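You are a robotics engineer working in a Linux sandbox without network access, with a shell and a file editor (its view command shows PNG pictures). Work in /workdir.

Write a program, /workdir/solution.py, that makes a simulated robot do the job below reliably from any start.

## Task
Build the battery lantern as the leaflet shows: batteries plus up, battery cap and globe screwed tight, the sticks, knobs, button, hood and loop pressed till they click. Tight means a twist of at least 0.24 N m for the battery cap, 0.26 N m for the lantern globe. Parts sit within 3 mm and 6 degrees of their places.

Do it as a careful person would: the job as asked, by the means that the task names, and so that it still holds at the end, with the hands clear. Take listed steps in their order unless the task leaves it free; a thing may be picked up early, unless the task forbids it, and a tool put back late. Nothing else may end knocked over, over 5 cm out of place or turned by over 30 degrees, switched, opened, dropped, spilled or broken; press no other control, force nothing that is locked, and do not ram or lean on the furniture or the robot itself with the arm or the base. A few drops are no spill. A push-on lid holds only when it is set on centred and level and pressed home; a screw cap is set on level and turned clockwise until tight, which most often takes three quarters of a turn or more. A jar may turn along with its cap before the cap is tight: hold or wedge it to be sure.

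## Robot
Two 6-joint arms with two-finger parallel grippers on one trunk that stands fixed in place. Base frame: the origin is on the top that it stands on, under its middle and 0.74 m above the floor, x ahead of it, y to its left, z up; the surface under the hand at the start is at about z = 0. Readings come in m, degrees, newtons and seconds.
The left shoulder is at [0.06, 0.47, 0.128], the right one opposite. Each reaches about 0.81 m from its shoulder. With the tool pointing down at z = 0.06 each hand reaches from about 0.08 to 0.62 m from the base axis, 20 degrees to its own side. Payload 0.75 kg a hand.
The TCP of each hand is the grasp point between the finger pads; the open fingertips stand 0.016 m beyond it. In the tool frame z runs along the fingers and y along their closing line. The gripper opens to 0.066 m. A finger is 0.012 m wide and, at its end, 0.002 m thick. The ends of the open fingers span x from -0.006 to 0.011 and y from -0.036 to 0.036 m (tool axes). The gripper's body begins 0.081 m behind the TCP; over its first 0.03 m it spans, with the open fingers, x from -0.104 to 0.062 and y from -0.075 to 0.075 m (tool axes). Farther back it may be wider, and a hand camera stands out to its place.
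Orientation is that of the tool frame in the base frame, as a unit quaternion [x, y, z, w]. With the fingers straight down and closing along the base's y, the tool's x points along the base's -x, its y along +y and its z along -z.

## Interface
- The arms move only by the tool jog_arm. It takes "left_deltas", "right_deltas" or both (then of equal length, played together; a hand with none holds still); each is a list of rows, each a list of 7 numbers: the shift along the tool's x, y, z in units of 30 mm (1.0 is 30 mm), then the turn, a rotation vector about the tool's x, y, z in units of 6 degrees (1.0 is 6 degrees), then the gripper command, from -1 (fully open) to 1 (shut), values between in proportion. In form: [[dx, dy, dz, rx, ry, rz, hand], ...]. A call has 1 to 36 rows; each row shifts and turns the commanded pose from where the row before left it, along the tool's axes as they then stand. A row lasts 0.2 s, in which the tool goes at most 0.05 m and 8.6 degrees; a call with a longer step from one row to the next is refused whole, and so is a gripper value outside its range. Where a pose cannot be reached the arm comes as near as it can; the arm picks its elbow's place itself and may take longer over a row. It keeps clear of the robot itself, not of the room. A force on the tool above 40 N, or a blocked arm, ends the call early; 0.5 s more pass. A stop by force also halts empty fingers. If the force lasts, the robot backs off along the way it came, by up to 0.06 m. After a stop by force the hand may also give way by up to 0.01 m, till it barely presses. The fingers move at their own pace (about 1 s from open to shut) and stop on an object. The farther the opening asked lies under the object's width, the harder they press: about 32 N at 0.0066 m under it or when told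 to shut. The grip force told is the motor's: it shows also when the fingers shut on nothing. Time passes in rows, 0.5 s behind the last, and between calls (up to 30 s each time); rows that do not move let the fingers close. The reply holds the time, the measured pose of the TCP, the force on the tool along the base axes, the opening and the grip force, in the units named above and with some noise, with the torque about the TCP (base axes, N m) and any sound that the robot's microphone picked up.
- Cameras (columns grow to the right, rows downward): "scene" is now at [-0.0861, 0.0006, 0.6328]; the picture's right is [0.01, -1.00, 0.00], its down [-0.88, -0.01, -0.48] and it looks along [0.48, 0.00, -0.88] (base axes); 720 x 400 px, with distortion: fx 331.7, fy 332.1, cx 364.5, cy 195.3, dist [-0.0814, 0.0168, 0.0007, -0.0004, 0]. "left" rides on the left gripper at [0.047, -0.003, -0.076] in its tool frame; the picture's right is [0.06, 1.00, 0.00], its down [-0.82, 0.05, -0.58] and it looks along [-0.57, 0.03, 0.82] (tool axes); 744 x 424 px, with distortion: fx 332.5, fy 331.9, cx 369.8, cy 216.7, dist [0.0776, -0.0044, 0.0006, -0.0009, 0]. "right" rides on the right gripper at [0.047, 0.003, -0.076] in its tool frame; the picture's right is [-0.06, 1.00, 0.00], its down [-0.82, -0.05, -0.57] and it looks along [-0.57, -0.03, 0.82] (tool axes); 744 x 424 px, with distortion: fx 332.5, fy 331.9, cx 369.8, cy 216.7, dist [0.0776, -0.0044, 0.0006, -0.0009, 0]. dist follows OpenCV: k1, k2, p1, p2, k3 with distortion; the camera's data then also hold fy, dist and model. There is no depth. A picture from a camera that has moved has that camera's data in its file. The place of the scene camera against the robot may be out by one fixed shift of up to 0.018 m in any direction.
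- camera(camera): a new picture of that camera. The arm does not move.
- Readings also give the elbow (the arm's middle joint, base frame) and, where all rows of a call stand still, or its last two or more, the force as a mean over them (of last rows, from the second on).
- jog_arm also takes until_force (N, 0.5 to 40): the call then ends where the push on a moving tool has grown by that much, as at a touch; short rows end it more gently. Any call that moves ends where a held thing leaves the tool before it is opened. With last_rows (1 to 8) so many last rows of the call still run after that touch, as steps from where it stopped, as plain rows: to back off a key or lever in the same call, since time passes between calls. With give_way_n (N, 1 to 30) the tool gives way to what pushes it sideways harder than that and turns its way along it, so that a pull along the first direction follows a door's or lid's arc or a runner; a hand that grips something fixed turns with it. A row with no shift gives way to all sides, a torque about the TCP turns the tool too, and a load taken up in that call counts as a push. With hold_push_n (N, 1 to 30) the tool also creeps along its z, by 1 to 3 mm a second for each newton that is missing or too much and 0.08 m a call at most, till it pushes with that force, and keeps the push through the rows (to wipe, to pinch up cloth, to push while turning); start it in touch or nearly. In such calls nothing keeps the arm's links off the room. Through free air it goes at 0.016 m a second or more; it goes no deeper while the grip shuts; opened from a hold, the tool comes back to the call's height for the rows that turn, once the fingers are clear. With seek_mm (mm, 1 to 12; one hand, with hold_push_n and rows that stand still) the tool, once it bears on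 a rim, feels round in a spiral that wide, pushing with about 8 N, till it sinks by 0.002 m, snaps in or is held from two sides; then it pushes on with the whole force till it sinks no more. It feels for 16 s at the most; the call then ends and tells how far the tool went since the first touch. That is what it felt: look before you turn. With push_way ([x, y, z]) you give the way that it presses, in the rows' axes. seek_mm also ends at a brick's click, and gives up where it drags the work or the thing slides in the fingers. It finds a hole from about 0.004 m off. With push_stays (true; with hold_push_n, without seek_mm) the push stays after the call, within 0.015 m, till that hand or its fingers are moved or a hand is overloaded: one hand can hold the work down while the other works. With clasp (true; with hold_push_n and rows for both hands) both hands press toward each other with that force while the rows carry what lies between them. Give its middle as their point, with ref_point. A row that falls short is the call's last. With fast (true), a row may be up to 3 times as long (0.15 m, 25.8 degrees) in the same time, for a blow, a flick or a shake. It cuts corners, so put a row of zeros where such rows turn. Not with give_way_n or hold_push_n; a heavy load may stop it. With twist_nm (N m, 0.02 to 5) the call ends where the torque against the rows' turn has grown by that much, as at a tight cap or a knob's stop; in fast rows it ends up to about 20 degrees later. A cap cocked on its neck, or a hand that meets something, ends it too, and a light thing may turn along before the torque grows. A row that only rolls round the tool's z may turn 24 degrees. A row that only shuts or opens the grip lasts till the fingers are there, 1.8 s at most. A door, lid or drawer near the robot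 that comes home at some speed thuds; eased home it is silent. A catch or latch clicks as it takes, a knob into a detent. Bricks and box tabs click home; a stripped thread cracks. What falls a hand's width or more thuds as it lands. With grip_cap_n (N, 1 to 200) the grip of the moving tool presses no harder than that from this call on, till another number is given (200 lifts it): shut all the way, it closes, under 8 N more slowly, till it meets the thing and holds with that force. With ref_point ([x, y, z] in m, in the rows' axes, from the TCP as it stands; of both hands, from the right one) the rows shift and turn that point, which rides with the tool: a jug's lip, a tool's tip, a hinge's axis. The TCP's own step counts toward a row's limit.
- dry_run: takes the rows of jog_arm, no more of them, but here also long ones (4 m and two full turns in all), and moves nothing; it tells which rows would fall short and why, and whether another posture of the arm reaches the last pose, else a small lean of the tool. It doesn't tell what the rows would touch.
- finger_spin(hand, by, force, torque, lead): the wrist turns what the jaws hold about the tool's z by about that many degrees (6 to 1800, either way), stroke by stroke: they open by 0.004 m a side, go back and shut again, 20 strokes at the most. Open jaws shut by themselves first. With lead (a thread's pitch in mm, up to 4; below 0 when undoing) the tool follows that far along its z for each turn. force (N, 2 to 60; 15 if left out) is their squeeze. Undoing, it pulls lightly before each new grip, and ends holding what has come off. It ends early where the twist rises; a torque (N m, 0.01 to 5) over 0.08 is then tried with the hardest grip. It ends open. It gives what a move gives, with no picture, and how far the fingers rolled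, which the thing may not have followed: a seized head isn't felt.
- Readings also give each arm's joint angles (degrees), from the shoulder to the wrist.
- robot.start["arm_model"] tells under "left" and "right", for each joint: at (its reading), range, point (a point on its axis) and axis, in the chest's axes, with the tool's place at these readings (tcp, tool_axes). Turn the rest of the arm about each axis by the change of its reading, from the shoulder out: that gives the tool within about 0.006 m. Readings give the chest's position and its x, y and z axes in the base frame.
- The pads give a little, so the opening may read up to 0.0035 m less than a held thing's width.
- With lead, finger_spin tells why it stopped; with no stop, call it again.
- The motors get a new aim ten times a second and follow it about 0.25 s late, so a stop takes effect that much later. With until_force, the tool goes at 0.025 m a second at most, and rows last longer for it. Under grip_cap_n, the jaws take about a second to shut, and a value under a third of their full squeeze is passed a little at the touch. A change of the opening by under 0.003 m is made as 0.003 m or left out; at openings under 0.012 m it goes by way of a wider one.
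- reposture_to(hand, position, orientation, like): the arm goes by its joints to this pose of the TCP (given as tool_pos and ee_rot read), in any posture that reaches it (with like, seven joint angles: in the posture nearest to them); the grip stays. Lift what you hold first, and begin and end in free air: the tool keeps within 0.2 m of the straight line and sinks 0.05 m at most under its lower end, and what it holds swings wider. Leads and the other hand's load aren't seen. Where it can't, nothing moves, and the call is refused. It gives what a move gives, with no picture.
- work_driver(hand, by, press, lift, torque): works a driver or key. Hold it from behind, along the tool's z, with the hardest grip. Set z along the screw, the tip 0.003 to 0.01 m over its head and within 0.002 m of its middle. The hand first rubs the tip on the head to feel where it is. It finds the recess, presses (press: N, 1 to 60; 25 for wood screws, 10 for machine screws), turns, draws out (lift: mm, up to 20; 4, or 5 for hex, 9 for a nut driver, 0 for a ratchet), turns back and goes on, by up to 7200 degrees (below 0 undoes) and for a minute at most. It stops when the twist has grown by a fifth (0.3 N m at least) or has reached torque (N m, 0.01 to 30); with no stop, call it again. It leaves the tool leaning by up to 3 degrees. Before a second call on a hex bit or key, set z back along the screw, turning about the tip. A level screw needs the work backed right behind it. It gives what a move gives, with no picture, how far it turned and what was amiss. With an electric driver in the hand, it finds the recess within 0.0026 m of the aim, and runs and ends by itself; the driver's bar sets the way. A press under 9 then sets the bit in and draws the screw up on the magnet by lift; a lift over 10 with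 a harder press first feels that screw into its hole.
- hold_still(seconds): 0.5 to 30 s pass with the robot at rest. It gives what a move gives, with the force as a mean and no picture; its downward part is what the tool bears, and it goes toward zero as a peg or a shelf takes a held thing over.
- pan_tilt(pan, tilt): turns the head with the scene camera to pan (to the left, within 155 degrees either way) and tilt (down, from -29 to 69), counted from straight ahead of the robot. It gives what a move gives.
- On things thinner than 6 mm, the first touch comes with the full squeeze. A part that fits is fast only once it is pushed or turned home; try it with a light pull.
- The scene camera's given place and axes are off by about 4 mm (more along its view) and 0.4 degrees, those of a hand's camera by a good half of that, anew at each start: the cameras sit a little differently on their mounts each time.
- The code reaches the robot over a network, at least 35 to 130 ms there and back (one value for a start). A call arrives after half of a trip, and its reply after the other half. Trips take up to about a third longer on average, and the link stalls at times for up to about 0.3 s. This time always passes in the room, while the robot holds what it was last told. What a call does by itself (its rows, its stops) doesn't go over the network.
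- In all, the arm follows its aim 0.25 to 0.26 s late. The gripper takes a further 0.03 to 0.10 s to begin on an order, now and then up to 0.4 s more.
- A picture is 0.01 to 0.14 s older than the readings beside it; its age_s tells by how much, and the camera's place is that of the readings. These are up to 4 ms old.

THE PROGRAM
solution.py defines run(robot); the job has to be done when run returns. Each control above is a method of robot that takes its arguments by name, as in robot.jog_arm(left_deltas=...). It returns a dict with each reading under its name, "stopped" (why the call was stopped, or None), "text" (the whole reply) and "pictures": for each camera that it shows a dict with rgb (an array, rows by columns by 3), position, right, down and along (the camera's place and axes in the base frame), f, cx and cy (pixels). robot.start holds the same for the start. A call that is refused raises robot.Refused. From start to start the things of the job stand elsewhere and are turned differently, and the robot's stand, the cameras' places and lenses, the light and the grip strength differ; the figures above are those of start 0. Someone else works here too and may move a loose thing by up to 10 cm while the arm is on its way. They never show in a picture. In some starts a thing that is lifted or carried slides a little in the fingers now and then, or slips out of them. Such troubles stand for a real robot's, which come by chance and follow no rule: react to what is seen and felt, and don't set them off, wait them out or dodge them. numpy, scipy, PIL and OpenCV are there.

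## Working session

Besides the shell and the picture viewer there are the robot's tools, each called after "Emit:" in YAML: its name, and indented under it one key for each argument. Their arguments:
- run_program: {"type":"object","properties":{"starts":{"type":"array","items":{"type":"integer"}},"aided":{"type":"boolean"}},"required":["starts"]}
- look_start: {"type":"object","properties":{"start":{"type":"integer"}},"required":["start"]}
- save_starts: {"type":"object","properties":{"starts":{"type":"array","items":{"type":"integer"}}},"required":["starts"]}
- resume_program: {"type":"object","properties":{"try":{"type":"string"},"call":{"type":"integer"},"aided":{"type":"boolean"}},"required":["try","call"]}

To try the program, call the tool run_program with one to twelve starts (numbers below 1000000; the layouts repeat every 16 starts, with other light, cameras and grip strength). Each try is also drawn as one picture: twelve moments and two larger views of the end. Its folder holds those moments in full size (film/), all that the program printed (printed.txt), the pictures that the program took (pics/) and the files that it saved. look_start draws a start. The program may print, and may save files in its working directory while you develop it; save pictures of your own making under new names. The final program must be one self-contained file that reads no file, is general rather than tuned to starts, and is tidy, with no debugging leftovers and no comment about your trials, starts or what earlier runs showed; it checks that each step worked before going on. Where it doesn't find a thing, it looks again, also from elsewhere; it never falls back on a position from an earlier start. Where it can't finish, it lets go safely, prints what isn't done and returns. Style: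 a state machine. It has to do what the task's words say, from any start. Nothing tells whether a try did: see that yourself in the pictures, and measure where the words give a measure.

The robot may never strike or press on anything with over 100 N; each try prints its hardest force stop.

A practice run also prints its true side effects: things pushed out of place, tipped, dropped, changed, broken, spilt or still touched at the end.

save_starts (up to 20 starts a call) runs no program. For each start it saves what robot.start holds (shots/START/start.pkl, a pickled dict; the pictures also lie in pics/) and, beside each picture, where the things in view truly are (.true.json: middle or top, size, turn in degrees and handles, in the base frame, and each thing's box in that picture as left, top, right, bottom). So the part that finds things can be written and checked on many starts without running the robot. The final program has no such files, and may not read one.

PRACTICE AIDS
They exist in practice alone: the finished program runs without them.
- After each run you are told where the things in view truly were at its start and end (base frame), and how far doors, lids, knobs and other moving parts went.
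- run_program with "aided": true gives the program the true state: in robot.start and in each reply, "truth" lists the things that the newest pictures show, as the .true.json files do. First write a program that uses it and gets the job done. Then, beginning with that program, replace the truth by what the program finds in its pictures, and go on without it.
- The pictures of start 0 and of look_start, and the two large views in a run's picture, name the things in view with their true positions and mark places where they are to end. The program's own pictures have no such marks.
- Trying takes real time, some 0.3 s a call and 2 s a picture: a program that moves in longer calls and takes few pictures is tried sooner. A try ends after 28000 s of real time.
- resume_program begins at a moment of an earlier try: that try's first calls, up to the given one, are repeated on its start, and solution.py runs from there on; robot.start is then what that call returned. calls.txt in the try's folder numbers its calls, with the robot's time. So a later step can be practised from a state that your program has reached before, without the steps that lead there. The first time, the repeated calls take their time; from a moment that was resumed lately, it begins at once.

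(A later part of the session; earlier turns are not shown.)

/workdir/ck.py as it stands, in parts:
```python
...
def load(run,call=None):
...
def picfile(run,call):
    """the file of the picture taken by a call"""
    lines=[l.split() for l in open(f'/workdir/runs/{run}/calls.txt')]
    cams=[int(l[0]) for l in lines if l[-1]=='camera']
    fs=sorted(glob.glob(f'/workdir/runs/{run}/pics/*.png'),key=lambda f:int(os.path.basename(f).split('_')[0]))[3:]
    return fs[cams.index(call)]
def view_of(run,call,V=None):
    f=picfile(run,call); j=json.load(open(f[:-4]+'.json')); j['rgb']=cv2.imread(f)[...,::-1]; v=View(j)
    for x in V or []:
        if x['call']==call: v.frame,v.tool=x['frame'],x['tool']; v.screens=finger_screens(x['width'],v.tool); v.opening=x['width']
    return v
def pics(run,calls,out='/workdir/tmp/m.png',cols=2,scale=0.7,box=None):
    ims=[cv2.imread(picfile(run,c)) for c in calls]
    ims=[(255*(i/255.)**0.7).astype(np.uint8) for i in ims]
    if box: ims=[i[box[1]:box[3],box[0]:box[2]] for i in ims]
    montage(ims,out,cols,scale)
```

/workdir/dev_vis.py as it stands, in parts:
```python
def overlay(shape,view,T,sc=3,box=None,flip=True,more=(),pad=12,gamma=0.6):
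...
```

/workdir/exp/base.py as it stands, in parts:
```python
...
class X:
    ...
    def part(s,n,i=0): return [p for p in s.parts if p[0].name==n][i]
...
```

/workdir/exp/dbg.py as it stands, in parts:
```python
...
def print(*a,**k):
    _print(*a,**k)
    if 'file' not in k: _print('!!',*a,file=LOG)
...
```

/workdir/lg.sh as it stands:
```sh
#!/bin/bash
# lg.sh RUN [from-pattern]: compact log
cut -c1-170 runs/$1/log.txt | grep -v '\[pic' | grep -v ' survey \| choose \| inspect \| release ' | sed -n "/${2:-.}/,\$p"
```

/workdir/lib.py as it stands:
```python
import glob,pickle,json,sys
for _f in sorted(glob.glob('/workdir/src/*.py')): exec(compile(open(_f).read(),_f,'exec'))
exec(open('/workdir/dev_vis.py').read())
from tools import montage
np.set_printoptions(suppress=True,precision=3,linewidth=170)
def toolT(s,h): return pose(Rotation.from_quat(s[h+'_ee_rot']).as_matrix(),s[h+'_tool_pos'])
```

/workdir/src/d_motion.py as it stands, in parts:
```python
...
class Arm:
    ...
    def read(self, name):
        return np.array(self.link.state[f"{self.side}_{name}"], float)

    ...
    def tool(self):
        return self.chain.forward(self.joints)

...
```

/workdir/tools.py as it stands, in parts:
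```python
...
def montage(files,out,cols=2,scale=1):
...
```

Emit:
run_program:
  starts: [36,37,39,42,18,32]

```text
start 36: the program ran to its end; ended at 2093 s after 1384 calls; force stops 0; side effects: none; picture: runs/026_start36/film.png
truly, at the start (base frame, m): battery middle [0.425, 0.004, 0.025], turned 154.0 degrees; battery middle [0.214, 0.175, 0.025], turned 141.0 degrees; battery middle [0.107, 0.301, 0.025], turned -54.0 degrees; seal ring middle [0.167, -0.038, 0.004], turned -1.0 degrees; reflector cap middle [0.087, -0.092, 0.01], turned -16.0 degrees; battery cap middle [0.471, -0.248, 0.023], turned 72.0 degrees; led stick middle [0.407, 0.368, 0.044], turned -90.0 degrees; led stick middle [0.407, 0.32, 0.044], turned -90.0 degrees; led stick middle [0.407, 0.272, 0.044], turned -90.0 degrees; lantern globe middle [0.33, -0.24, 0.028], turned -153.0 degrees; lantern hood middle [0.091, -0.31, 0.019], turned -141.0 degrees; carry loop middle [0.503, 0.296, 0.006], turned 135.0 degrees; black knob middle [0.263, 0.235, 0.008], turned 108.0 degrees; red button middle [0.444, 0.18, 0.008], turned 175.0 degrees; white knob middle [0.429, 0.114, 0.008], turned 143.0 degrees; lantern foot middle [0.315, 0.07, 0.03], turned -90.0 degrees
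truly, at the end (base frame, m): seal ring middle [0.167, -0.038, 0.004], turned -1.0 degrees; reflector cap middle [0.087, -0.092, 0.01], turned -16.0 degrees; battery cap middle [0.332, 0.07, 0.075], turned 100.0 degrees; led stick middle [0.407, 0.368, 0.044], turned -90.0 degrees; led stick middle [0.407, 0.32, 0.044], turned -90.0 degrees; led stick middle [0.407, 0.272, 0.044], turned -90.0 degrees; lantern globe middle [0.33, -0.24, 0.028], turned -153.0 degrees; lantern hood middle [0.091, -0.31, 0.019], turned -141.0 degrees; carry loop middle [0.503, 0.296, 0.006], turned 135.0 degrees; black knob middle [0.276, 0.098, 0.028], turned 107.0 degrees; red button middle [0.276, 0.07, 0.028], turned -135.0 degrees; white knob middle [0.275, 0.042, 0.028], turned -159.0 degrees; wire loop middle [0.289, 0.579, 0.024], turned -90.0 degrees; wire loop middle [0.341, 0.581, 0.024], turned -90.0 degrees; wire loop middle [0.289, 0.626, 0.024], turned -90.0 degrees; wire loop middle [0.341, 0.624, 0.024], turned -90.0 degrees
truly, parts that move: brown kit box left back ear turns from 90 (shut) to 0 (open) degrees: 0 at the start, 0 to 0 on the way, 0 at the end; brown kit box left side turns from 90 (shut) to 0 (open) degrees: -0 at the start, -0 to -0 on the way, -0 at the end; brown kit box left front ear turns from 90 (shut) to 0 (open) degrees: -0 at the start, -0 to -0 on the way, -0 at the end; brown kit box left lid wing turns from 90 (shut) to 0 (open) degrees: 0 at the start, 0 to 0 on the way, 0 at the end
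Setback in take: the white knob is no longer there
Setback in screw: the hand cannot stand over the thread
Setback in search: no battery cap is to be seen
Setback in search: no battery cap is to be seen
Setback in search: no battery cap is to be seen
Setback in search: no battery cap is to be seen
Setback in search: no battery cap is to be seen
Setback in search: no battery cap is to be seen
Setback in search: no battery cap is to be seen
Setback in search: no battery cap is to be seen
Setback in search: no battery cap is to be seen
Not done: battery cap, seal ring, led stick, reflector cap, globe, hood, carry loop

start 37: the program ran to its end; ended at 2183 s after 1476 calls; force stops 0; side effects: none; picture: runs/026_start37/film.png
truly, at the start (base frame, m): battery middle [0.415, 0.051, 0.025], turned 173.0 degrees; battery middle [0.48, 0.325, 0.025], turned 12.0 degrees; battery middle [0.416, 0.285, 0.007], turned -90.0 degrees; seal ring middle [0.262, -0.261, 0.004], turned 144.0 degrees; reflector cap middle [0.111, -0.337, 0.01], turned 63.0 degrees; battery cap middle [0.104, -0.02, 0.023], turned 133.0 degrees; led stick middle [0.357, 0.318, 0.044], turned -90.0 degrees; led stick middle [0.357, 0.27, 0.044], turned -90.0 degrees; led stick middle [0.357, 0.222, 0.044], turned -90.0 degrees; lantern globe middle [0.342, -0.124, 0.028], turned 67.0 degrees; lantern hood middle [0.107, -0.118, 0.019], turned 93.0 degrees; carry loop middle [0.223, 0.358, 0.006], turned -4.0 degrees; black knob middle [0.249, 0.27, 0.008], turned -12.0 degrees; red button middle [0.142, 0.081, 0.008], turned 125.0 degrees; white knob middle [0.144, 0.287, 0.008], turned 96.0 degrees; lantern foot middle [0.265, 0.02, 0.03], turned -90.0 degrees
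truly, at the end (base frame, m): seal ring middle [0.285, 0.021, 0.09], turned -178.0 degrees; reflector cap middle [0.111, -0.337, 0.01], turned 63.0 degrees; battery cap middle [0.28, 0.02, 0.069], turned 130.0 degrees; led stick middle [0.357, 0.318, 0.044], turned -90.0 degrees; led stick middle [0.357, 0.27, 0.044], turned -90.0 degrees; led stick middle [0.357, 0.222, 0.044], turned -90.0 degrees; lantern globe middle [0.342, -0.124, 0.028], turned 67.0 degrees; lantern hood middle [0.107, -0.118, 0.019], turned 93.0 degrees; carry loop middle [0.223, 0.358, 0.006], turned -4.0 degrees; black knob middle [0.224, 0.048, 0.028], turned -12.0 degrees; red button middle [0.224, 0.02, 0.028], turned 116.0 degrees; white knob middle [0.224, -0.008, 0.028], turned 107.0 degrees; wire loop middle [0.291, 0.531, 0.024], turned -90.0 degrees; wire loop middle [0.291, 0.621, 0.024], turned -90.0 degrees; wire loop middle [0.239, 0.621, 0.024], turned -90.0 degrees; led driver middle [0.215, -0.675, 0.009], turned -78.0 degrees
truly, parts that move: brown kit box left back ear turns from 90 (shut) to 0 (open) degrees: 0 at the start, 0 to 0 on the way, 0 at the end; brown kit box left side turns from 90 (shut) to 0 (open) degrees: -0 at the start, -0 to -0 on the way, -0 at the end; brown kit box left lid wing turns from 90 (shut) to 0 (open) degrees: 0 at the start, 0 to 0 on the way, 0 at the end
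Setback in verify: the seal ring is not in its seat
Setback in search: no seal ring is to be seen
Setback in search: no seal ring is to be seen
Setback in search: no seal ring is to be seen
Setback in search: no seal ring is to be seen
Setback in search: no seal ring is to be seen
Setback in search: no seal ring is to be seen
Setback in search: no seal ring is to be seen
Setback in search: no seal ring is to be seen
Setback in search: no seal ring is to be seen
Not done: seal ring, led stick, reflector cap, globe, hood, carry loop

start 39: the program ran to its end; ended at 2343 s after 1516 calls; force stops 0; side effects: none; picture: runs/026_start39/film.png
truly, at the start (base frame, m): battery middle [0.266, 0.138, 0.025], turned -102.0 degrees; battery middle [0.352, 0.244, 0.035], turned 170.0 degrees; battery middle [0.111, 0.326, 0.025], turned -148.0 degrees; seal ring middle [0.172, -0.343, 0.004], turned 39.0 degrees; reflector cap middle [0.279, -0.266, 0.01], turned 47.0 degrees; battery cap middle [0.157, -0.07, 0.023], turned -116.0 degrees; led stick middle [0.407, 0.268, 0.044], turned -90.0 degrees; led stick middle [0.407, 0.22, 0.044], turned -90.0 degrees; led stick middle [0.407, 0.172, 0.044], turned -90.0 degrees; lantern globe middle [0.433, -0.116, 0.028], turned -138.0 degrees; lantern hood middle [0.433, -0.273, 0.019], turned -95.0 degrees; carry loop middle [0.192, 0.051, 0.006], turned -70.0 degrees; black knob middle [0.255, 0.051, 0.008], turned -100.0 degrees; red button middle [0.461, -0.015, 0.008], turned 76.0 degrees; white knob middle [0.127, 0.021, 0.008], turned -123.0 degrees; lantern foot middle [0.315, -0.03, 0.03], turned -90.0 degrees
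truly, at the end (base frame, m): seal ring middle [0.331, -0.031, 0.079], turned 47.0 degrees; reflector cap middle [0.329, -0.03, 0.151], turned 41.0 degrees; battery cap middle [0.331, -0.031, 0.069], turned -130.0 degrees; led stick middle [0.319, -0.035, 0.116], turned -99.0 degrees; led stick middle [0.333, -0.019, 0.116], turned -105.0 degrees; lantern globe middle [0.331, -0.031, 0.127], turned 162.0 degrees; lantern hood middle [0.331, -0.031, 0.184], turned -66.0 degrees; carry loop middle [0.331, -0.031, 0.216], turned -170.0 degrees; black knob middle [0.275, -0.003, 0.028], turned -70.0 degrees; red button middle [0.275, -0.031, 0.028], turned 125.0 degrees; white knob middle [0.275, -0.059, 0.028], turned -91.0 degrees; wire loop middle [0.289, 0.526, 0.024], turned -90.0 degrees; wire loop middle [0.341, 0.524, 0.024], turned -90.0 degrees; led driver middle [0.265, -0.725, 0.009], turned -78.0 degrees; brown kit box left back ear middle [0.338, -0.86, 0.002], turned to 0.0 degrees (shut 90.0, open 0.0); brown kit box left side middle [0.253, -0.859, 0.002], turned to -0.0 degrees (shut 90.0, open 0.0)
truly, parts that move: brown kit box left back ear turns from 90 (shut) to 0 (open) degrees: 0 at the start, 0 to 0 on the way, 0 at the end; brown kit box left side turns from 90 (shut) to 0 (open) degrees: -0 at the start, -0 to -0 on the way, -0 at the end; brown kit box left front ear turns from 90 (shut) to 0 (open) degrees: -0 at the start, -0 to -0 on the way, -0 at the end; brown kit box left lid wing turns from 90 (shut) to 0 (open) degrees: 0 at the start, 0 to 0 on the way, 0 at the end; brown kit box inner wall turns from 90 (shut) to 0 (open) degrees: -0 at the start, -0 to -0 on the way, -0 at the end
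Setback in aim: the carry loop cannot be set on in this grip
Setback in aim: the carry loop cannot be set on in this grip
Setback in aim: the carry loop cannot be set on in this grip
Setback in verify: the carry loop is not in its seat
Setback in search: no carry loop is to be seen
Setback in search: no carry loop is to be seen
Setback in search: no carry loop is to be seen
Setback in search: no carry loop is to be seen
Setback in search: no carry loop is to be seen
Setback in search: no carry loop is to be seen
Not done: carry loop

start 42: the program ran to its end; ended at 2289 s after 1593 calls; force stops 1, the hardest at 41 N; side effects: none; picture: runs/026_start42/film.png
truly, at the start (base frame, m): battery middle [0.305, 0.268, 0.025], turned 59.0 degrees; battery middle [0.452, 0.312, 0.025], turned -142.0 degrees; battery middle [0.314, 0.099, 0.025], turned 112.0 degrees; seal ring middle [0.333, -0.279, 0.004], turned 21.0 degrees; reflector cap middle [0.418, -0.177, 0.01], turned 34.0 degrees; battery cap middle [0.11, 0.024, 0.023], turned 130.0 degrees; led stick middle [0.407, 0.268, 0.044], turned -90.0 degrees; led stick middle [0.407, 0.22, 0.044], turned -90.0 degrees; led stick middle [0.407, 0.172, 0.044], turned -90.0 degrees; lantern globe middle [0.297, -0.163, 0.028], turned 139.0 degrees; lantern hood middle [0.143, -0.231, 0.019], turned 11.0 degrees; carry loop middle [0.341, 0.047, 0.008], turned 69.0 degrees; black knob middle [0.45, 0.19, 0.008], turned -66.0 degrees; red button middle [0.232, 0.126, 0.008], turned -123.0 degrees; white knob middle [0.463, 0.068, 0.008], turned 8.0 degrees; lantern foot middle [0.315, -0.03, 0.03], turned -90.0 degrees
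truly, at the end (base frame, m): seal ring middle [0.332, -0.031, 0.079], turned 41.0 degrees; reflector cap middle [0.426, -0.236, 0.01], turned 35.0 degrees; battery cap middle [0.331, -0.03, 0.069], turned 111.0 degrees; led stick middle [0.293, -0.033, 0.066], turned -76.0 degrees; led stick middle [0.341, -0.037, 0.116], turned 53.0 degrees; led stick middle [0.335, -0.015, 0.117], turned -107.0 degrees; lantern globe middle [0.297, -0.163, 0.028], turned 139.0 degrees; lantern hood middle [0.143, -0.231, 0.019], turned 11.0 degrees; carry loop middle [0.341, 0.047, 0.008], turned 70.0 degrees; black knob middle [0.276, -0.002, 0.028], turned 64.0 degrees; red button middle [0.275, -0.03, 0.028], turned -155.0 degrees; white knob middle [0.275, -0.058, 0.028], turned 27.0 degrees; wire loop middle [0.289, 0.526, 0.024], turned -90.0 degrees; wire loop middle [0.289, 0.479, 0.024], turned -90.0 degrees; wire loop middle [0.341, 0.524, 0.024], turned -90.0 degrees; wire loop middle [0.341, 0.481, 0.024], turned -90.0 degrees
truly, parts that move: brown kit box left side turns from 90 (shut) to 0 (open) degrees: -0 at the start, -0 to -0 on the way, -0 at the end; brown kit box left back ear turns from 90 (shut) to 0 (open) degrees: 0 at the start, 0 to 0 on the way, 0 at the end
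Setback in verify: the led stick is not in its seat
Setback in search: no led stick is to be seen
Setback in search: no led stick is to be seen
Setback in search: no led stick is to be seen
Setback in search: no led stick is to be seen
Setback in search: no led stick is to be seen
Setback in search: no led stick is to be seen
Setback in search: no led stick is to be seen
Setback in search: no led stick is to be seen
Setback in search: no led stick is to be seen
Not done: led stick, reflector cap, globe, hood, carry loop

start 18: the program ran to its end; ended at 1714 s after 1344 calls; force stops 0; side effects: none; picture: runs/026_start18/film.png
truly, at the start (base frame, m): battery middle [0.431, -0.002, 0.025], turned -158.0 degrees; battery middle [0.185, 0.472, 0.025], turned -85.0 degrees; battery middle [0.486, 0.402, 0.025], turned -110.0 degrees; seal ring middle [0.226, -0.34, 0.004], turned -12.0 degrees; reflector cap middle [0.421, -0.085, 0.01], turned 141.0 degrees; battery cap middle [0.304, -0.086, 0.023], turned -176.0 degrees; led stick middle [0.407, 0.368, 0.044], turned -90.0 degrees; led stick middle [0.407, 0.32, 0.044], turned -90.0 degrees; led stick middle [0.407, 0.272, 0.044], turned -90.0 degrees; lantern globe middle [0.197, 0.077, 0.028], turned -36.0 degrees; lantern hood middle [0.286, -0.212, 0.019], turned -141.0 degrees; carry loop middle [0.305, 0.202, 0.006], turned 148.0 degrees; black knob middle [0.245, 0.194, 0.008], turned 170.0 degrees; red button middle [0.584, 0.32, 0.008], turned -27.0 degrees; white knob middle [0.295, 0.334, 0.008], turned 87.0 degrees; lantern foot middle [0.315, 0.07, 0.03], turned -90.0 degrees
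truly, at the end (base frame, m): seal ring middle [0.331, 0.07, 0.087], turned -105.0 degrees; reflector cap middle [0.421, -0.085, 0.01], turned 141.0 degrees; battery cap middle [0.332, 0.071, 0.069], turned 153.0 degrees; led stick middle [0.407, 0.368, 0.044], turned -90.0 degrees; led stick middle [0.407, 0.32, 0.044], turned -90.0 degrees; led stick middle [0.407, 0.272, 0.044], turned -90.0 degrees; lantern globe middle [0.197, 0.077, 0.028], turned -36.0 degrees; lantern hood middle [0.286, -0.212, 0.019], turned -141.0 degrees; carry loop middle [0.305, 0.202, 0.006], turned 148.0 degrees; black knob middle [0.276, 0.099, 0.028], turned -170.0 degrees; red button middle [0.276, 0.071, 0.028], turned -107.0 degrees; white knob middle [0.276, 0.043, 0.028], turned 15.0 degrees; wire loop middle [0.289, 0.626, 0.024], turned -90.0 degrees; led driver middle [0.265, -0.625, 0.009], turned -78.0 degrees; wire loop middle [0.289, 0.671, 0.024], turned -90.0 degrees; wire loop middle [0.341, 0.671, 0.024], turned -90.0 degrees
truly, parts that move: brown kit box left back ear turns from 90 (shut) to 0 (open) degrees: 0 at the start, 0 to 0 on the way, 0 at the end; brown kit box left side turns from 90 (shut) to 0 (open) degrees: -0 at the start, -0 to -0 on the way, -0 at the end; brown kit box left front ear turns from 90 (shut) to 0 (open) degrees: -0 at the start, -0 to -0 on the way, -0 at the end; brown kit box left lid wing turns from 90 (shut) to 0 (open) degrees: 0 at the start, 0 to 0 on the way, 0 at the end
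Setback in hook: the way leads out of reach
Setback in verify: the seal ring is not in its seat
Setback in search: no seal ring is to be seen
Setback in search: no seal ring is to be seen
Setback in search: no seal ring is to be seen
Setback in search: no seal ring is to be seen
Setback in search: no seal ring is to be seen
Setback in search: no seal ring is to be seen
Setback in search: no seal ring is to be seen
Setback in search: no seal ring is to be seen
Not done: seal ring, led stick, reflector cap, globe, hood, carry loop

start 32: the program ran to its end; ended at 1461 s after 1120 calls; force stops 0; side effects: none; picture: runs/026_start32/film.png
truly, at the start (base frame, m): battery middle [0.265, 0.136, 0.025], turned -92.0 degrees; battery middle [0.117, 0.061, 0.025], turned 13.0 degrees; battery middle [0.287, 0.203, 0.025], turned -106.0 degrees; seal ring middle [0.407, -0.18, 0.004], turned -34.0 degrees; reflector cap middle [0.273, -0.155, 0.01], turned -167.0 degrees; battery cap middle [0.121, -0.089, 0.023], turned -106.0 degrees; led stick middle [0.407, 0.268, 0.044], turned -90.0 degrees; led stick middle [0.407, 0.22, 0.044], turned -90.0 degrees; led stick middle [0.407, 0.172, 0.044], turned -90.0 degrees; lantern globe middle [0.189, 0.02, 0.028], turned -8.0 degrees; lantern hood middle [0.329, -0.369, 0.019], turned 7.0 degrees; carry loop middle [0.088, 0.31, 0.006], turned 2.0 degrees; black knob middle [0.153, 0.135, 0.008], turned 168.0 degrees; red button middle [0.344, 0.369, 0.008], turned -72.0 degrees; white knob middle [0.334, 0.102, 0.008], turned 27.0 degrees; lantern foot middle [0.315, -0.03, 0.03], turned -90.0 degrees
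truly, at the end (base frame, m): battery middle [0.265, 0.136, 0.025], turned -92.0 degrees; battery middle [0.117, 0.061, 0.025], turned 13.0 degrees; battery middle [0.287, 0.203, 0.025], turned -106.0 degrees; seal ring middle [0.407, -0.18, 0.004], turned -34.0 degrees; reflector cap middle [0.273, -0.155, 0.01], turned -167.0 degrees; battery cap middle [0.121, -0.089, 0.023], turned -106.0 degrees; led stick middle [0.407, 0.268, 0.044], turned -90.0 degrees; led stick middle [0.407, 0.22, 0.044], turned -90.0 degrees; led stick middle [0.407, 0.172, 0.044], turned -90.0 degrees; lantern globe middle [0.189, 0.02, 0.028], turned -8.0 degrees; lantern hood middle [0.329, -0.369, 0.019], turned 7.0 degrees; black knob middle [0.275, -0.002, 0.029], turned 173.0 degrees; red button middle [0.344, 0.369, 0.008], turned -72.0 degrees; white knob middle [0.334, 0.102, 0.008], turned 27.0 degrees; led driver middle [0.265, -0.725, 0.009], turned -78.0 degrees; insert leaflet middle [0.564, 0.77, 0.133], turned -90.0 degrees
truly, parts that move: brown kit box left side turns from 90 (shut) to 0 (open) degrees: -0 at the start, -0 to -0 on the way, -0 at the end; brown kit box left back ear turns from 90 (shut) to 0 (open) degrees: 0 at the start, 0 to 0 on the way, 0 at the end
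Setback in insert: stopped in row 3 (left hand): the held thing left the tool; the commanded pose is now the measured one
Setback in search: no black knob is to be seen
Setback in search: no black knob is to be seen
Setback in search: no black knob is to be seen
Setback in search: no black knob is to be seen
Setback in search: no black knob is to be seen
Setback in search: no black knob is to be seen
Setback in search: no black knob is to be seen
Setback in search: no black knob is to be seen
Setback in search: no black knob is to be seen
Not done: black knob, red button, white knob, battery, battery cap, seal ring, led stick, reflector cap, globe, hood, carry loop
```

```bash
cd /workdir; ./lg.sh 026_start32 "take black" | head -60
```

```text
40 t=98 cpu=35 take black knob
   hover 0.89 73 [ 0.  -0.1 -0.2 -0.1 -0.  -0.1] [154.73 135.64  -0.26]
      v [-0.4  1.5  7.8] [-0.3  0.4  0. ]
      v [ 0.2 -0.1 -0.3] [ 0.1 -0.5  0.2]
   at grasp [ 0.5 -0.7  0.   0.  -0.2  0.1] [ 0.23  0.32 -0.03  0.72  0.26 -0.29]
   width 0.018
48 t=108 cpu=35 review black knob
   held 0.88 48 [-0.7  0.   0.2 -0.1 -1.  -0.3] 0.018
49 t=108 cpu=35 aim black knob
   held 0.92 48 [ 0.1  0.  -0.3 -0.1 -0.8 -0.6] 0.018
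   seat 0.81 85 [-0.8 -0.  -0.1  0.   0.1 -0.1] [0.24 0.25 0.22]
53 t=114 cpu=35 insert black knob
   >> 55 jog_arm stopped in row 3 (left hand): the held thing left the tool; the commanded pose is now the measured one
!! Setback in insert: stopped in row 3 (left hand): the held thing left the tool; the commanded pose is now the measured one
55 t=116 cpu=36 recover black knob
60 t=123 cpu=36 search black knob
!! Setback in search: no black knob is to be seen
172 t=265 cpu=48 recover black knob
178 t=273 cpu=49 search black knob
!! Setback in search: no black knob is to be seen
290 t=414 cpu=60 recover black knob
296 t=422 cpu=61 search black knob
!! Setback in search: no black knob is to be seen
408 t=564 cpu=73 recover black knob
414 t=572 cpu=74 search black knob
!! Setback in search: no black knob is to be seen
526 t=715 cpu=86 recover black knob
532 t=722 cpu=87 search black knob
!! Setback in search: no black knob is to be seen
644 t=865 cpu=99 recover black knob
650 t=873 cpu=100 search black knob
!! Setback in search: no black knob is to be seen
762 t=1015 cpu=111 recover black knob
768 t=1022 cpu=112 search black knob
!! Setback in search: no black knob is to be seen
880 t=1164 cpu=123 recover black knob
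886 t=1171 cpu=124 search black knob
!! Setback in search: no black knob is to be seen
998 t=1311 cpu=134 recover black knob
1004 t=1319 cpu=134 search black knob
!! Setback in search: no black knob is to be seen
1116 t=1455 cpu=141 recover black knob
1119 t=1460 cpu=141 finish black knob
!! Not done: black knob, red button, white knob, battery, battery cap, seal ring, led stick, reflector cap, globe, hood, carry loop
```

```bash
cd /workdir && for r in 026_start37 026_start18; do ./lg.sh $r "plan seal" | sed '/ search /q' | grep -v "      v " | head -50; done
```

```text
392 t=669 cpu=85 plan seal ring
   plan right pitch 0.0 cost 5.35 at [ 0.27 -0.26  0.  ] False None
393 t=669 cpu=85 take seal ring
   hover 0.94 127 [-0.1  0.1  0.3  0.1 -0.1  0.5] [ 266.44 -257.51    0.77]
   at grasp [-0.1  0.1 -0.1 -0.  -0.  -0. ] [ 0.08  0.22 -0.24 -0.05 -0.06  0.12]
   width 0.0034
401 t=680 cpu=86 review seal ring
   held 0.89 88 [ 0.2  0.5  0.4  0.3 -0.4  0.9] 0.0034
402 t=680 cpu=86 aim seal ring
   held 0.88 88 [-0.1 -0.1 -0.1 -0.  -0.8 -0.1] 0.0034
   seat 0.83 379 [-0.4  0.7 -0.2 -0.3 -0.3  0.7] [0.05 0.07 0.17]
406 t=687 cpu=86 hook seal ring
   hooked [-1.2  0.  10.6 -1.1  6.3  0.1]
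413 t=697 cpu=87 verify seal ring
   seat 0.72 582 [-1.2  1.1 -0.2 -0.2 -0.2 -0.1] [0.05 0.08 0.18]
   measured 0.28 152 [ 0.5 -0.6 13.5  0.4  0.4 -0.2]
   seat 0.72 580 [-1.2  0.7 -0.2 -0.3 -0.3 -0.2] [0.06 0.1  0.15]
   measured 0.22 170 [-0.7 -0.9 14.2  0.7  0.6 -0. ]
!! Setback in verify: the seal ring is not in its seat
421 t=702 cpu=88 recover seal ring
425 t=710 cpu=89 search seal ring
396 t=641 cpu=72 plan seal ring
   plan right pitch -10.0 cost 8.16 at [ 0.22 -0.34  0.  ] False None
397 t=641 cpu=72 take seal ring
   hover 0.92 132 [-0.2  0.3  0.3 -0.  -0.2 -0.5] [ 224.79 -339.13   -0.26]
   at grasp [-0.1  0.2 -0.5 -0.   0.   0.1] [ 0.23 -0.05  0.14  0.13 -0.37  0.32]
   width 0.0027
405 t=651 cpu=72 review seal ring
   held 0.9 89 [-1.2  0.6  0.9 -0.1 -1.6  4.3] 0.0027
406 t=651 cpu=73 aim seal ring
   held 0.89 88 [ 0.   0.1 -0.2  0.   0.2 -1.5] 0.0027
   seat 0.82 381 [ 0.3 -0.1 -0.3 -0.2 -0.2  0.8] [0.05 0.09 0.15]
410 t=658 cpu=73 hook seal ring
!! Setback in hook: the way leads out of reach
410 t=658 cpu=73 recover seal ring
411 t=659 cpu=73 put_down seal ring
   laying 0 0 3.75
   put down [-0.7 -1.  -1.1 -0.1  0.   0.2] [ 0.36 -0.04  0.  ]
426 t=684 cpu=76 plan seal ring
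   plan left pitch -0.0 cost 6.38 at [ 0.36 -0.04  0.  ] False None
427 t=684 cpu=77 take seal ring
   hover 0.95 119 [-0.  -0.2  0.2  0.1 -0.1  0.2] [360.33 -40.56  -0.32]
   at grasp [ 0.1 -0.1 -0.  -0.   0.  -0. ] [ 0.09 -0.07  0.41  0.11 -0.24 -0.32]
   width 0.003
440 t=701 cpu=77 review seal ring
   held 0.93 89 [ 0.6  0.5  0.1  0.1  0.1 -0.1] 0.003
441 t=701 cpu=78 aim seal ring
   held 0.92 89 [-0.2 -0.  -0.2 -0.2 -1.1 -1.1] 0.003
   seat 0.63 330 [-0.2 -0.1 -0.2  0.1 -0.2  0.1] [0.04 0.07 0.16]
444 t=707 cpu=78 hook seal ring
   hooked [ 1.2 -0.6 11.   3.7 -4.9 -0.1]
453 t=719 cpu=78 verify seal ring
   seat 0.59 460 [ 0.6  0.7 -0.1 -0.1  0.  -0.1] [0.05 0.06 0.16]
   measured 0.59 140 [-1.2 -0.2 11.   0.6 -0.9  0.2]
   seat 0.66 413 [ 0.9  0.5 -0.2  0.1  0.  -0.2] [0.09 0.08 0.18]
   measured 0.43 127 [-0.6 -1.8  1.1  0.1 -0.1  0. ]
!! Setback in verify: the seal ring is not in its seat
461 t=724 cpu=80 recover seal ring
466 t=731 cpu=81 search seal ring
```

```bash
cd /workdir && grep -n "pic" runs/026_start37/log.txt | sed -n '/41[0-9]\|42[0-2]\|40[0-9]/p' | tail -8; grep -A3 "verify seal" runs/026_start18/log.txt; cat > t38.py <<'E'
from ck import *
import re
ims=[]
for run in ('026_start37','026_start18'):
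    L=open(f'runs/{run}/log.txt').read(); i=L.index('verify seal ring')
    calls=[int(x) for x in re.findall(r'\[pic (\d+)',L[L.rindex('aim seal ring',0,i):])[:3]]
    for c in calls:
        im=cv2.imread(picfile(run,c)); ims.append((255*(im[:,120:620]/255.)**0.7).astype(np.uint8))
montage(ims,'tmp/m.png',3,0.9)
E
python t38.py
```

```text
420:   [pic 534 ]
421:   [pic 537 ]
658:   [pic 1400 ]
659:   [pic 1404 ]
660:   [pic 1408 ]
661:   [pic 1412 ]
662:   [pic 1416 ]
663:   [pic 1420 ]
453 t=719 cpu=78 verify seal ring
   [pic 455 ]
   seat 0.59 460 [ 0.6  0.7 -0.1 -0.1  0.  -0.1] [0.05 0.06 0.16]
   measured 0.59 140 [-1.2 -0.2 11.   0.6 -0.9  0.2]
```

View /workdir/tmp/m.png

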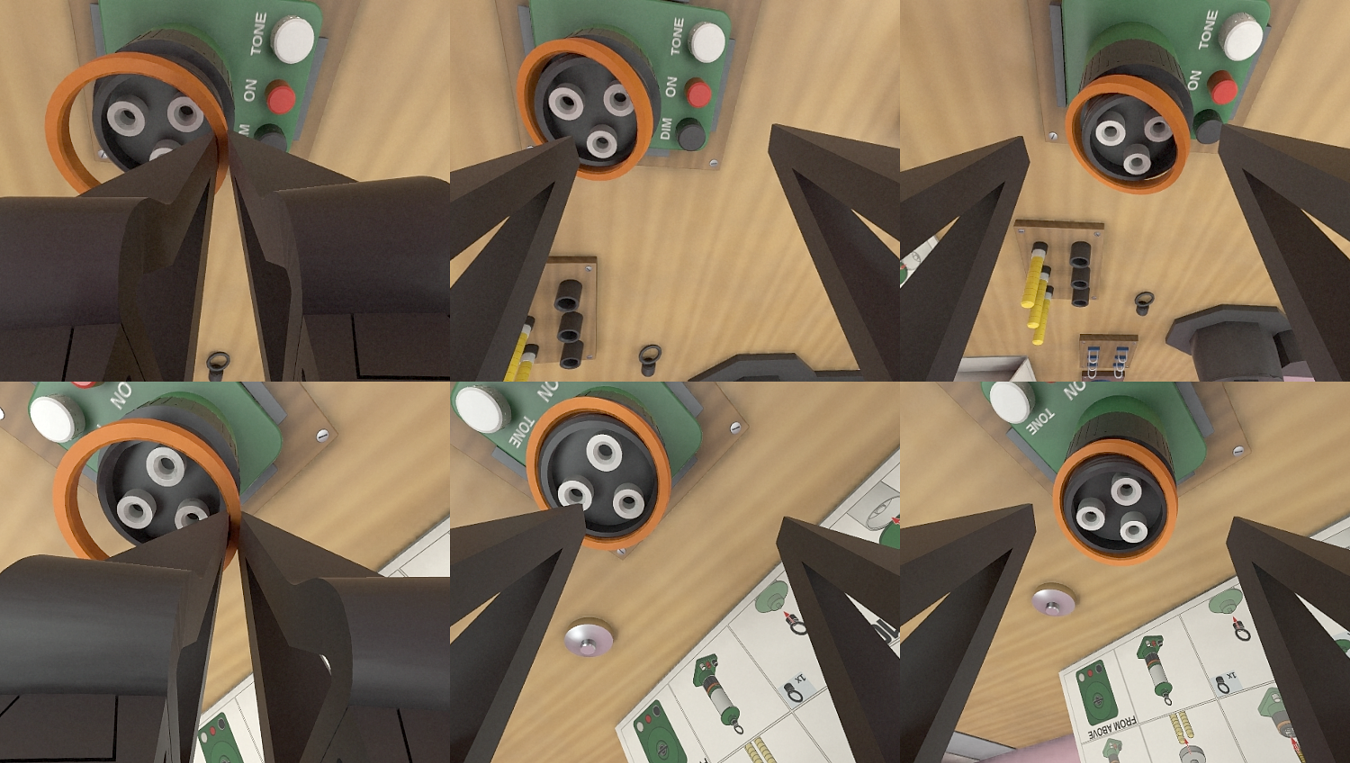

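```bash
cd /workdir && ./lg.sh 026_start36 "plan battery cap" | sed '/ search /q' | grep -v "      v " | head -30; echo; ./lg.sh 026_start42 "plan led" | sed '/ search /q' | grep -v "      v " | tail -42
```

```text
284 t=431 cpu=62 plan battery cap
   plan right pitch -20.0 cost 1.96 at [ 0.47 -0.25  0.02] False None
285 t=431 cpu=63 take battery cap
   hover 0.75 288 [-0.5 -0.4  0.2 -0.4  0.1 -0.1] [ 468.31 -249.43    2.46]
   at grasp [-0.   1.1 -0.2  0.2 -0.4 -0. ] [-0.01 -0.09  0.44  0.83 -0.37 -0.46]
   width 0.057
299 t=451 cpu=63 review battery cap
   held 0.7 318 [-0.3 -0.  -0.2  0.2 -0.4  0.1] 0.057
300 t=451 cpu=63 aim battery cap
   held 0.66 318 [ 0.1 -0.  -0.1  0.  -0.  -0. ] 0.057
   seat 0.65 146 [ 1.  -0.4 -0.3 -0.1 -0.3  0.1] [0.09 0.13 0.2 ]
304 t=457 cpu=64 insert battery cap
   over seat [ 0.2 -1.3 28.9 -0.4 -0.   0.2] [ 0.22  0.06  0.07 -0.4   0.19  0.04]
   set on False [ 0.3  1.   7.5  0.2 -0.3  0.3] [-0.5  0.   2.6]
319 t=478 cpu=64 screw battery cap
   seat 0.75 49 [ 1.1  0.2 -0.1 -0.   0.   0. ] [0.18 0.37 0.26]
   measured 0.77 294 [-0.8 -0.5  6.6 -0.9  0.6 69.9]
!! Setback in screw: the hand cannot stand over the thread
321 t=478 cpu=66 recover battery cap
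   not there battery cap [0.3  0.78 0.02] 0.48
333 t=503 cpu=72 search battery cap

   plan left pitch -10.0 cost 2.15 at [0.41 0.27 0.04] False None
516 t=836 cpu=107 take led stick
   hover 0.99 89 [ 0.2 -0.  -0.1 -0.1 -0.  -0.8] [407.27 272.82   9.14]
   at grasp [-0.2 -0.1  1.   0.2 -0.1  0. ] [ 0.67  1.    3.2  -1.06 -4.04  1.25]
   width 0.0105
526 t=850 cpu=107 review led stick
   held 0.83 68 [-0.8  0.4  0.2 -0.  -0.7  2.2] 0.0105
527 t=850 cpu=107 aim led stick
   held 0.79 70 [-0.2  0.  -0.2 -0.  -1.3  0.2] 0.0105
   seat 0.58 478 [ 1.   0.7  0.1 -0.   0.2  0.2] [0.09 0.06 0.22]
531 t=861 cpu=113 insert led stick
   over seat [ 1.2  0.3 14.1 -0.1 -0.2  0. ] [ 0.16 -6.83 16.92  0.   -9.76  0.04]
   set on False [ 1.  -1.1  7.4  0.1 -0.1  0. ] [-0.1 -0.2  4.1]
   over seat [-0.8  2.2 12.2  0.5  0.1 -0.1] [  0.17  -6.46  17.88  -0.03 -10.24   0.14]
   set on False [-0.7  1.1 10.4  0.   0.  -0.1] [-1.8  3.2 -2.3]
   over seat [ 0.  -1.2 14.2 -0.3 -0.1 -0.1] [  0.08  -7.22  17.58   0.06 -10.19   0.15]
   >> 555 jog_arm the left tool went since the first touch: [-0.0049, 0.0023, -0.0026]
   set on True [-3.5 -1.7  5.5 -0.4  0.  -0.2] [ 1.2 -0.2 10.8]
558 t=910 cpu=113 push led stick
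   push 7 [-4.4 -0.5  5.3  0.1  0.1 -0.3] [-1.   2.5 15.6]
   push 12 [-5.5 -0.3  4.9 -0.1  0.3 -0.3] [-0.5  2.8 18.7]
   push 18 [-6.3  0.2  3.9  0.1  0.5 -0.3] [ 0.2  0.1 24.7]
   push 24 [-8.6  1.5 -1.1  0.7  1.  -0.4] [ 0.   1.6 25.1]
   push 30 [-12.6   4.5 -16.8   2.3   1.9  -0.6] [-2.2  5.3 22.6]
   push 35 [-23.9  12.6 -48.    4.9   3.5  -1.4] [-5.4  6.4 25. ]
   eased [-23.9  12.9 -47.8   5.    3.4  -1.3] [ 0.5  0.6 15.4]
567 t=923 cpu=113 poke led stick
   seat 0.58 769 [ 2.2 -0.4 -0.2 -0.2  0.5  0.2] [0.1  0.05 0.16]
   poke 7 [ -2.8   0.8 -15.1   1.2   1.   -0.1] [ 0.5 -1.1  1.1]
   poke 12 [ -4.2   3.3 -34.3   2.1   1.6   0.2] [-0.7 -1.3  0.2]
   poke 18 [ -6.9   5.5 -60.7   3.    2.4   0.2] [-1.1  2.5  5.2]
   poke 24 [ -7.5   5.6 -61.2   1.7   1.3  -0.1] [-6.2  8.8 29. ]
   poke 30 [ -7.6   5.1 -61.4   1.5   1.1  -0.1] [-6.7  9.5 36.6]
   >> 590 jog_arm stopped in row 3 (left hand): the force on the tool passed its limit at 41 N (the readings are from after the stop); the commanded pose is now the measu
592 t=957 cpu=114 verify led stick
   seat 0.44 323 [ 1.7  0.9 -0.  -0.2  0.4  0.1] [0.16 0.09 0.22]
   measured 0.24 89 [ 0.2 -0.2 -0.3  0.3 -0.  -0.1]
   seat 0.59 685 [ 2.2  0.8 -0.2 -0.1  0.4 -0.1] [0.1  0.08 0.2 ]
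   measured 0.19 90 [-1.5  0.7  2.9 -1.8  0.8  0.4]
!! Setback in verify: the led stick is not in its seat
600 t=962 cpu=115 recover led stick
605 t=969 cpu=118 search led stick
```

```bash
cd /workdir && ./lg.sh 026_start39 "plan hood" | sed '/ search /q' | grep -v "      v \|dry_run" | tail -100
```

```text
   hover 0.68 166 [ 0.1 -0.   0.1  0.  -0.2  0.6] [ 433.47 -273.31    0.93]
   at grasp [ 0.3 -0.3 -0.3 -0.2  0.2  0.2] [ 0.11  0.42 -0.45  1.15  0.15 -1.2 ]
   width 0.0283
664 t=1110 cpu=123 review hood
   held 0.72 160 [-0.3  0.1  0.4 -0.  -0.2  0.5] 0.0283
665 t=1110 cpu=123 aim hood
   held 0.32 162 [ 1.2  0.1  0.8 -0.   4.1  1.2] 0.0283
668 t=1116 cpu=124 review hood
   held 0.72 154 [ 1.  -0.1  3.3  0.   0.4 -1.1] 0.0283
670 t=1120 cpu=125 aim hood
   held 0.58 153 [ 0.1 -0.  -0.   0.   0.1 -0.2] 0.0283
   seat 0.38 519 [-1.4  1.7 -0.5 -0.3 -0.5  0.1] [0.18 0.06 0.21]
674 t=1128 cpu=125 insert hood
   over seat [-0.5 -0.1 10.1 -0.   0.3  0.4] [ 0.01 -0.43  1.21  0.02 -0.41 -0.22]
   set on False [-0.1  0.6  1.5  0.2 -0.1 -0. ] [-0.2 -0.1  6.9]
684 t=1140 cpu=126 push hood
   push 7 [-0.1 -0.7  1.   0.   0.  -0. ] [-0.4 -1.5 10.5]
   push 12 [ 0.  -0.6  0.9  0.   0.  -0. ] [-1.3 -1.6 15.9]
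   push 18 [ 0.1 -0.6  0.8  0.   0.  -0. ] [ 0.6  1.  21.3]
   >> 688 jog_arm heard: snap
   push 24 [-0.3 -1.1 -0.  -0.1  0.3 -0.1] [-0.1 -1.4 22.8]
   eased [-0.3 -1.  -0.  -0.1  0.3 -0.1] [-0.2 -1.5  9.3]
691 t=1150 cpu=126 verify hood
   seat 0.67 3 [ 0.  0.  0.  0.  0. -0.] [1.8  0.79 0.3 ]
   measured 0.64 162 [-1.2  1.2 -0.  -0.1 -0.7 -0. ]
698 t=1164 cpu=129 plan carry loop
   plan right pitch 60.0 cost 13.29 at [0.19 0.05 0.01] True None
699 t=1164 cpu=130 take carry loop
   hover 0.66 94 [ 1.4  2.1  0.5  9.1 -4.6  0.8] [210.8   58.11  12.27]
   at grasp [ 0.5 -1.1 -0.5 -0.1  0.  -0.3] [ 0.14 -0.06  0.57 -1.04  0.07  0.48]
   width 0.0171
712 t=1182 cpu=131 review carry loop
   held 0.43 97 [ 5.5 -0.5 -1.4 -1.1 25.5  4. ] 0.0171
713 t=1182 cpu=131 aim carry loop
!! Setback in aim: the carry loop cannot be set on in this grip
713 t=1182 cpu=131 recover carry loop
714 t=1184 cpu=131 put_down carry loop
   laying 8 0 7.23
   put down [0.  0.8 3.  0.2 0.1 0. ] [0.26 0.1  0.01]
729 t=1208 cpu=133 plan carry loop
   plan left pitch 60.0 cost 16.15 at [0.27 0.1  0.01] True None
730 t=1208 cpu=133 take carry loop
   hover 0.82 87 [-2.5  0.8  0.7  7.4  0.1  6.1] [284.04  96.38  11.42]
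   at grasp [-0.1 -0.4  1.   0.4  0.1 -0. ] [ 0.55  0.76 -0.33  0.56 -0.09 -0.19]
   width 0.0168
739 t=1219 cpu=133 review carry loop
   held 0.73 103 [-0.4 -0.2  3.1  0.1  5.2 -3.6] 0.0168
740 t=1219 cpu=134 aim carry loop
!! Setback in aim: the carry loop cannot be set on in this grip
740 t=1219 cpu=134 recover carry loop
741 t=1221 cpu=134 put_down carry loop
   laying 0 0 5.51
   put down [ 1.  -0.7  0.9 -0.2 -0.4  0.1] [0.32 0.1  0.01]
756 t=1242 cpu=136 plan carry loop
   plan left pitch 60.0 cost 16.31 at [0.32 0.1  0.  ] True None
757 t=1242 cpu=136 take carry loop
   hover 0.82 88 [-1.9  0.2  0.6  8.4  2.5  5.6] [338.15 100.17  11.48]
   at grasp [-0.7  0.6 -0.6 -0.1  0.3  0.2] [ 0.36  0.49 -0.25  0.15 -0.02 -0.01]
   width 0.0171
767 t=1254 cpu=136 review carry loop
   held 0.55 106 [-0.7 -0.4  4.  -0.7  6.2 -2.5] 0.0171
768 t=1254 cpu=136 aim carry loop
!! Setback in aim: the carry loop cannot be set on in this grip
768 t=1254 cpu=136 recover carry loop
769 t=1257 cpu=136 put_down carry loop
   laying 0 0 6.19
   put down [ 0.8 -0.1  1.3 -0.2  0.1  0.3] [0.42 0.08 0.01]
785 t=1285 cpu=139 plan carry loop
   plan left pitch 65.0 cost 16.53 at [0.42 0.08 0.  ] True None
786 t=1285 cpu=139 take carry loop
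   hover 0.77 89 [ 0.3  1.8  0.8  0.7  6.2 -5.5] [418.15  63.55  12.11]
   at grasp [ 0.9  0.4  0.8 -0.   0.   0.2] [-0.16  1.21 -1.4   0.14  0.53 -0.29]
   width 0.0171
796 t=1298 cpu=139 review carry loop
   held 0.31 105 [-0.5 -0.1  0.4  0.1  0.5  2. ] 0.0171
797 t=1298 cpu=139 aim carry loop
   held 0.42 105 [-0.  -0.1  0.1  0.1 -0.6  0.5] 0.0171
   seat 0.69 496 [-1.8  0.3 -0.3  0.  -0.3  0.7] [0.13 0.1  0.27]
800 t=1306 cpu=140 insert carry loop
   over seat [-0.6 -1.  12.8 -0.1  0.2 -0.2] [ 0.22  0.96 -0.18  0.33 -0.11 -0.02]
   set on False [ 0.3 -0.6  3.8 -0.3 -0.3 -0. ] [ 0.3 -0.8  3. ]
814 t=1323 cpu=140 push carry loop
   push 7 [ 0.7 -0.6  3.4 -0.  -0.1  0.2] [-0.5 -0.7 11.6]
   push 12 [ 0.7 -0.7  3.3 -0.   0.   0. ] [ 1.2 -0.8 17.6]
   push 18 [ 1.3  0.1 -0.7  0.2  0.6  0.3] [ 1.7 -0.7 19.9]
   push 24 [ 1.3  0.1 -0.8 -0.   0.6  0.3] [ 1.3 -2.  27.8]
   push 30 [ 1.3  0.1 -0.8 -0.2  0.6  0.4] [ 1.9 -2.6 33.4]
   push 35 [ 1.4  0.2 -0.9 -0.2  0.6  0.3] [ 1.  -3.1 39.7]
   eased [ 1.6 -0.1 -0.3 -0.3  0.4  0.2] [-0.8 -0.3 10. ]
823 t=1338 cpu=140 poke carry loop
   seat 0.75 627 [-1.5  0.5 -0.2  0.  -0.3  0.4] [0.11 0.09 0.22]
837 t=1357 cpu=141 verify carry loop
   seat 0.71 101 [ 0.5  0.5 -0.3  0.1 -0.   0. ] [0.09 0.15 0.24]
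   measured 0.35 110 [-0.3 -0.9  0.3 -0.3  0.7  1.5]
   seat 0.59 434 [ 0.1  0.  -0.4 -0.3 -0.1  0.2] [0.08 0.15 0.2 ]
   measured 0.41 110 [-0.2  0.  -0.9 -0.7  0.  15.3]
!! Setback in verify: the carry loop is not in its seat
845 t=1362 cpu=142 recover carry loop
   not there carry loop [0.36 0.82 0.01] 0.4
858 t=1384 cpu=148 search carry loop
```

```bash
cd /workdir && cat > t39.py <<'E'
from ck import *
import re,sys
run=sys.argv[1]; L=open(f'runs/{run}/log.txt').read(); i=L.index(sys.argv[2]); 
calls=[int(x) for x in re.findall(r'\[pic (\d+)',L[i:])][:int(sys.argv[3])]
print(calls); ims=[]
for c in calls:
    job,V=load(run,c); v=view_of(run,c,V)
    T=v.tool@job.held if job.held is not None else job.part.frame if job.state in('take','plan') else job.seat
    im=overlay(job.step.kind.shape,v,T,sc=280,pad=40,flip=False)
    cv2.putText(im,f'{c} {job.state}',(2,14),0,0.5,(0,255,0)); ims.append(im)
montage(ims,'tmp/m.png',6)
E
python t39.py 026_start39 "inspect carry loop" 17
```

```text
[698, 703, 713, 729, 733, 740, 756, 760, 768, 785, 789, 797, 800, 825, 839, 842, 845]
```

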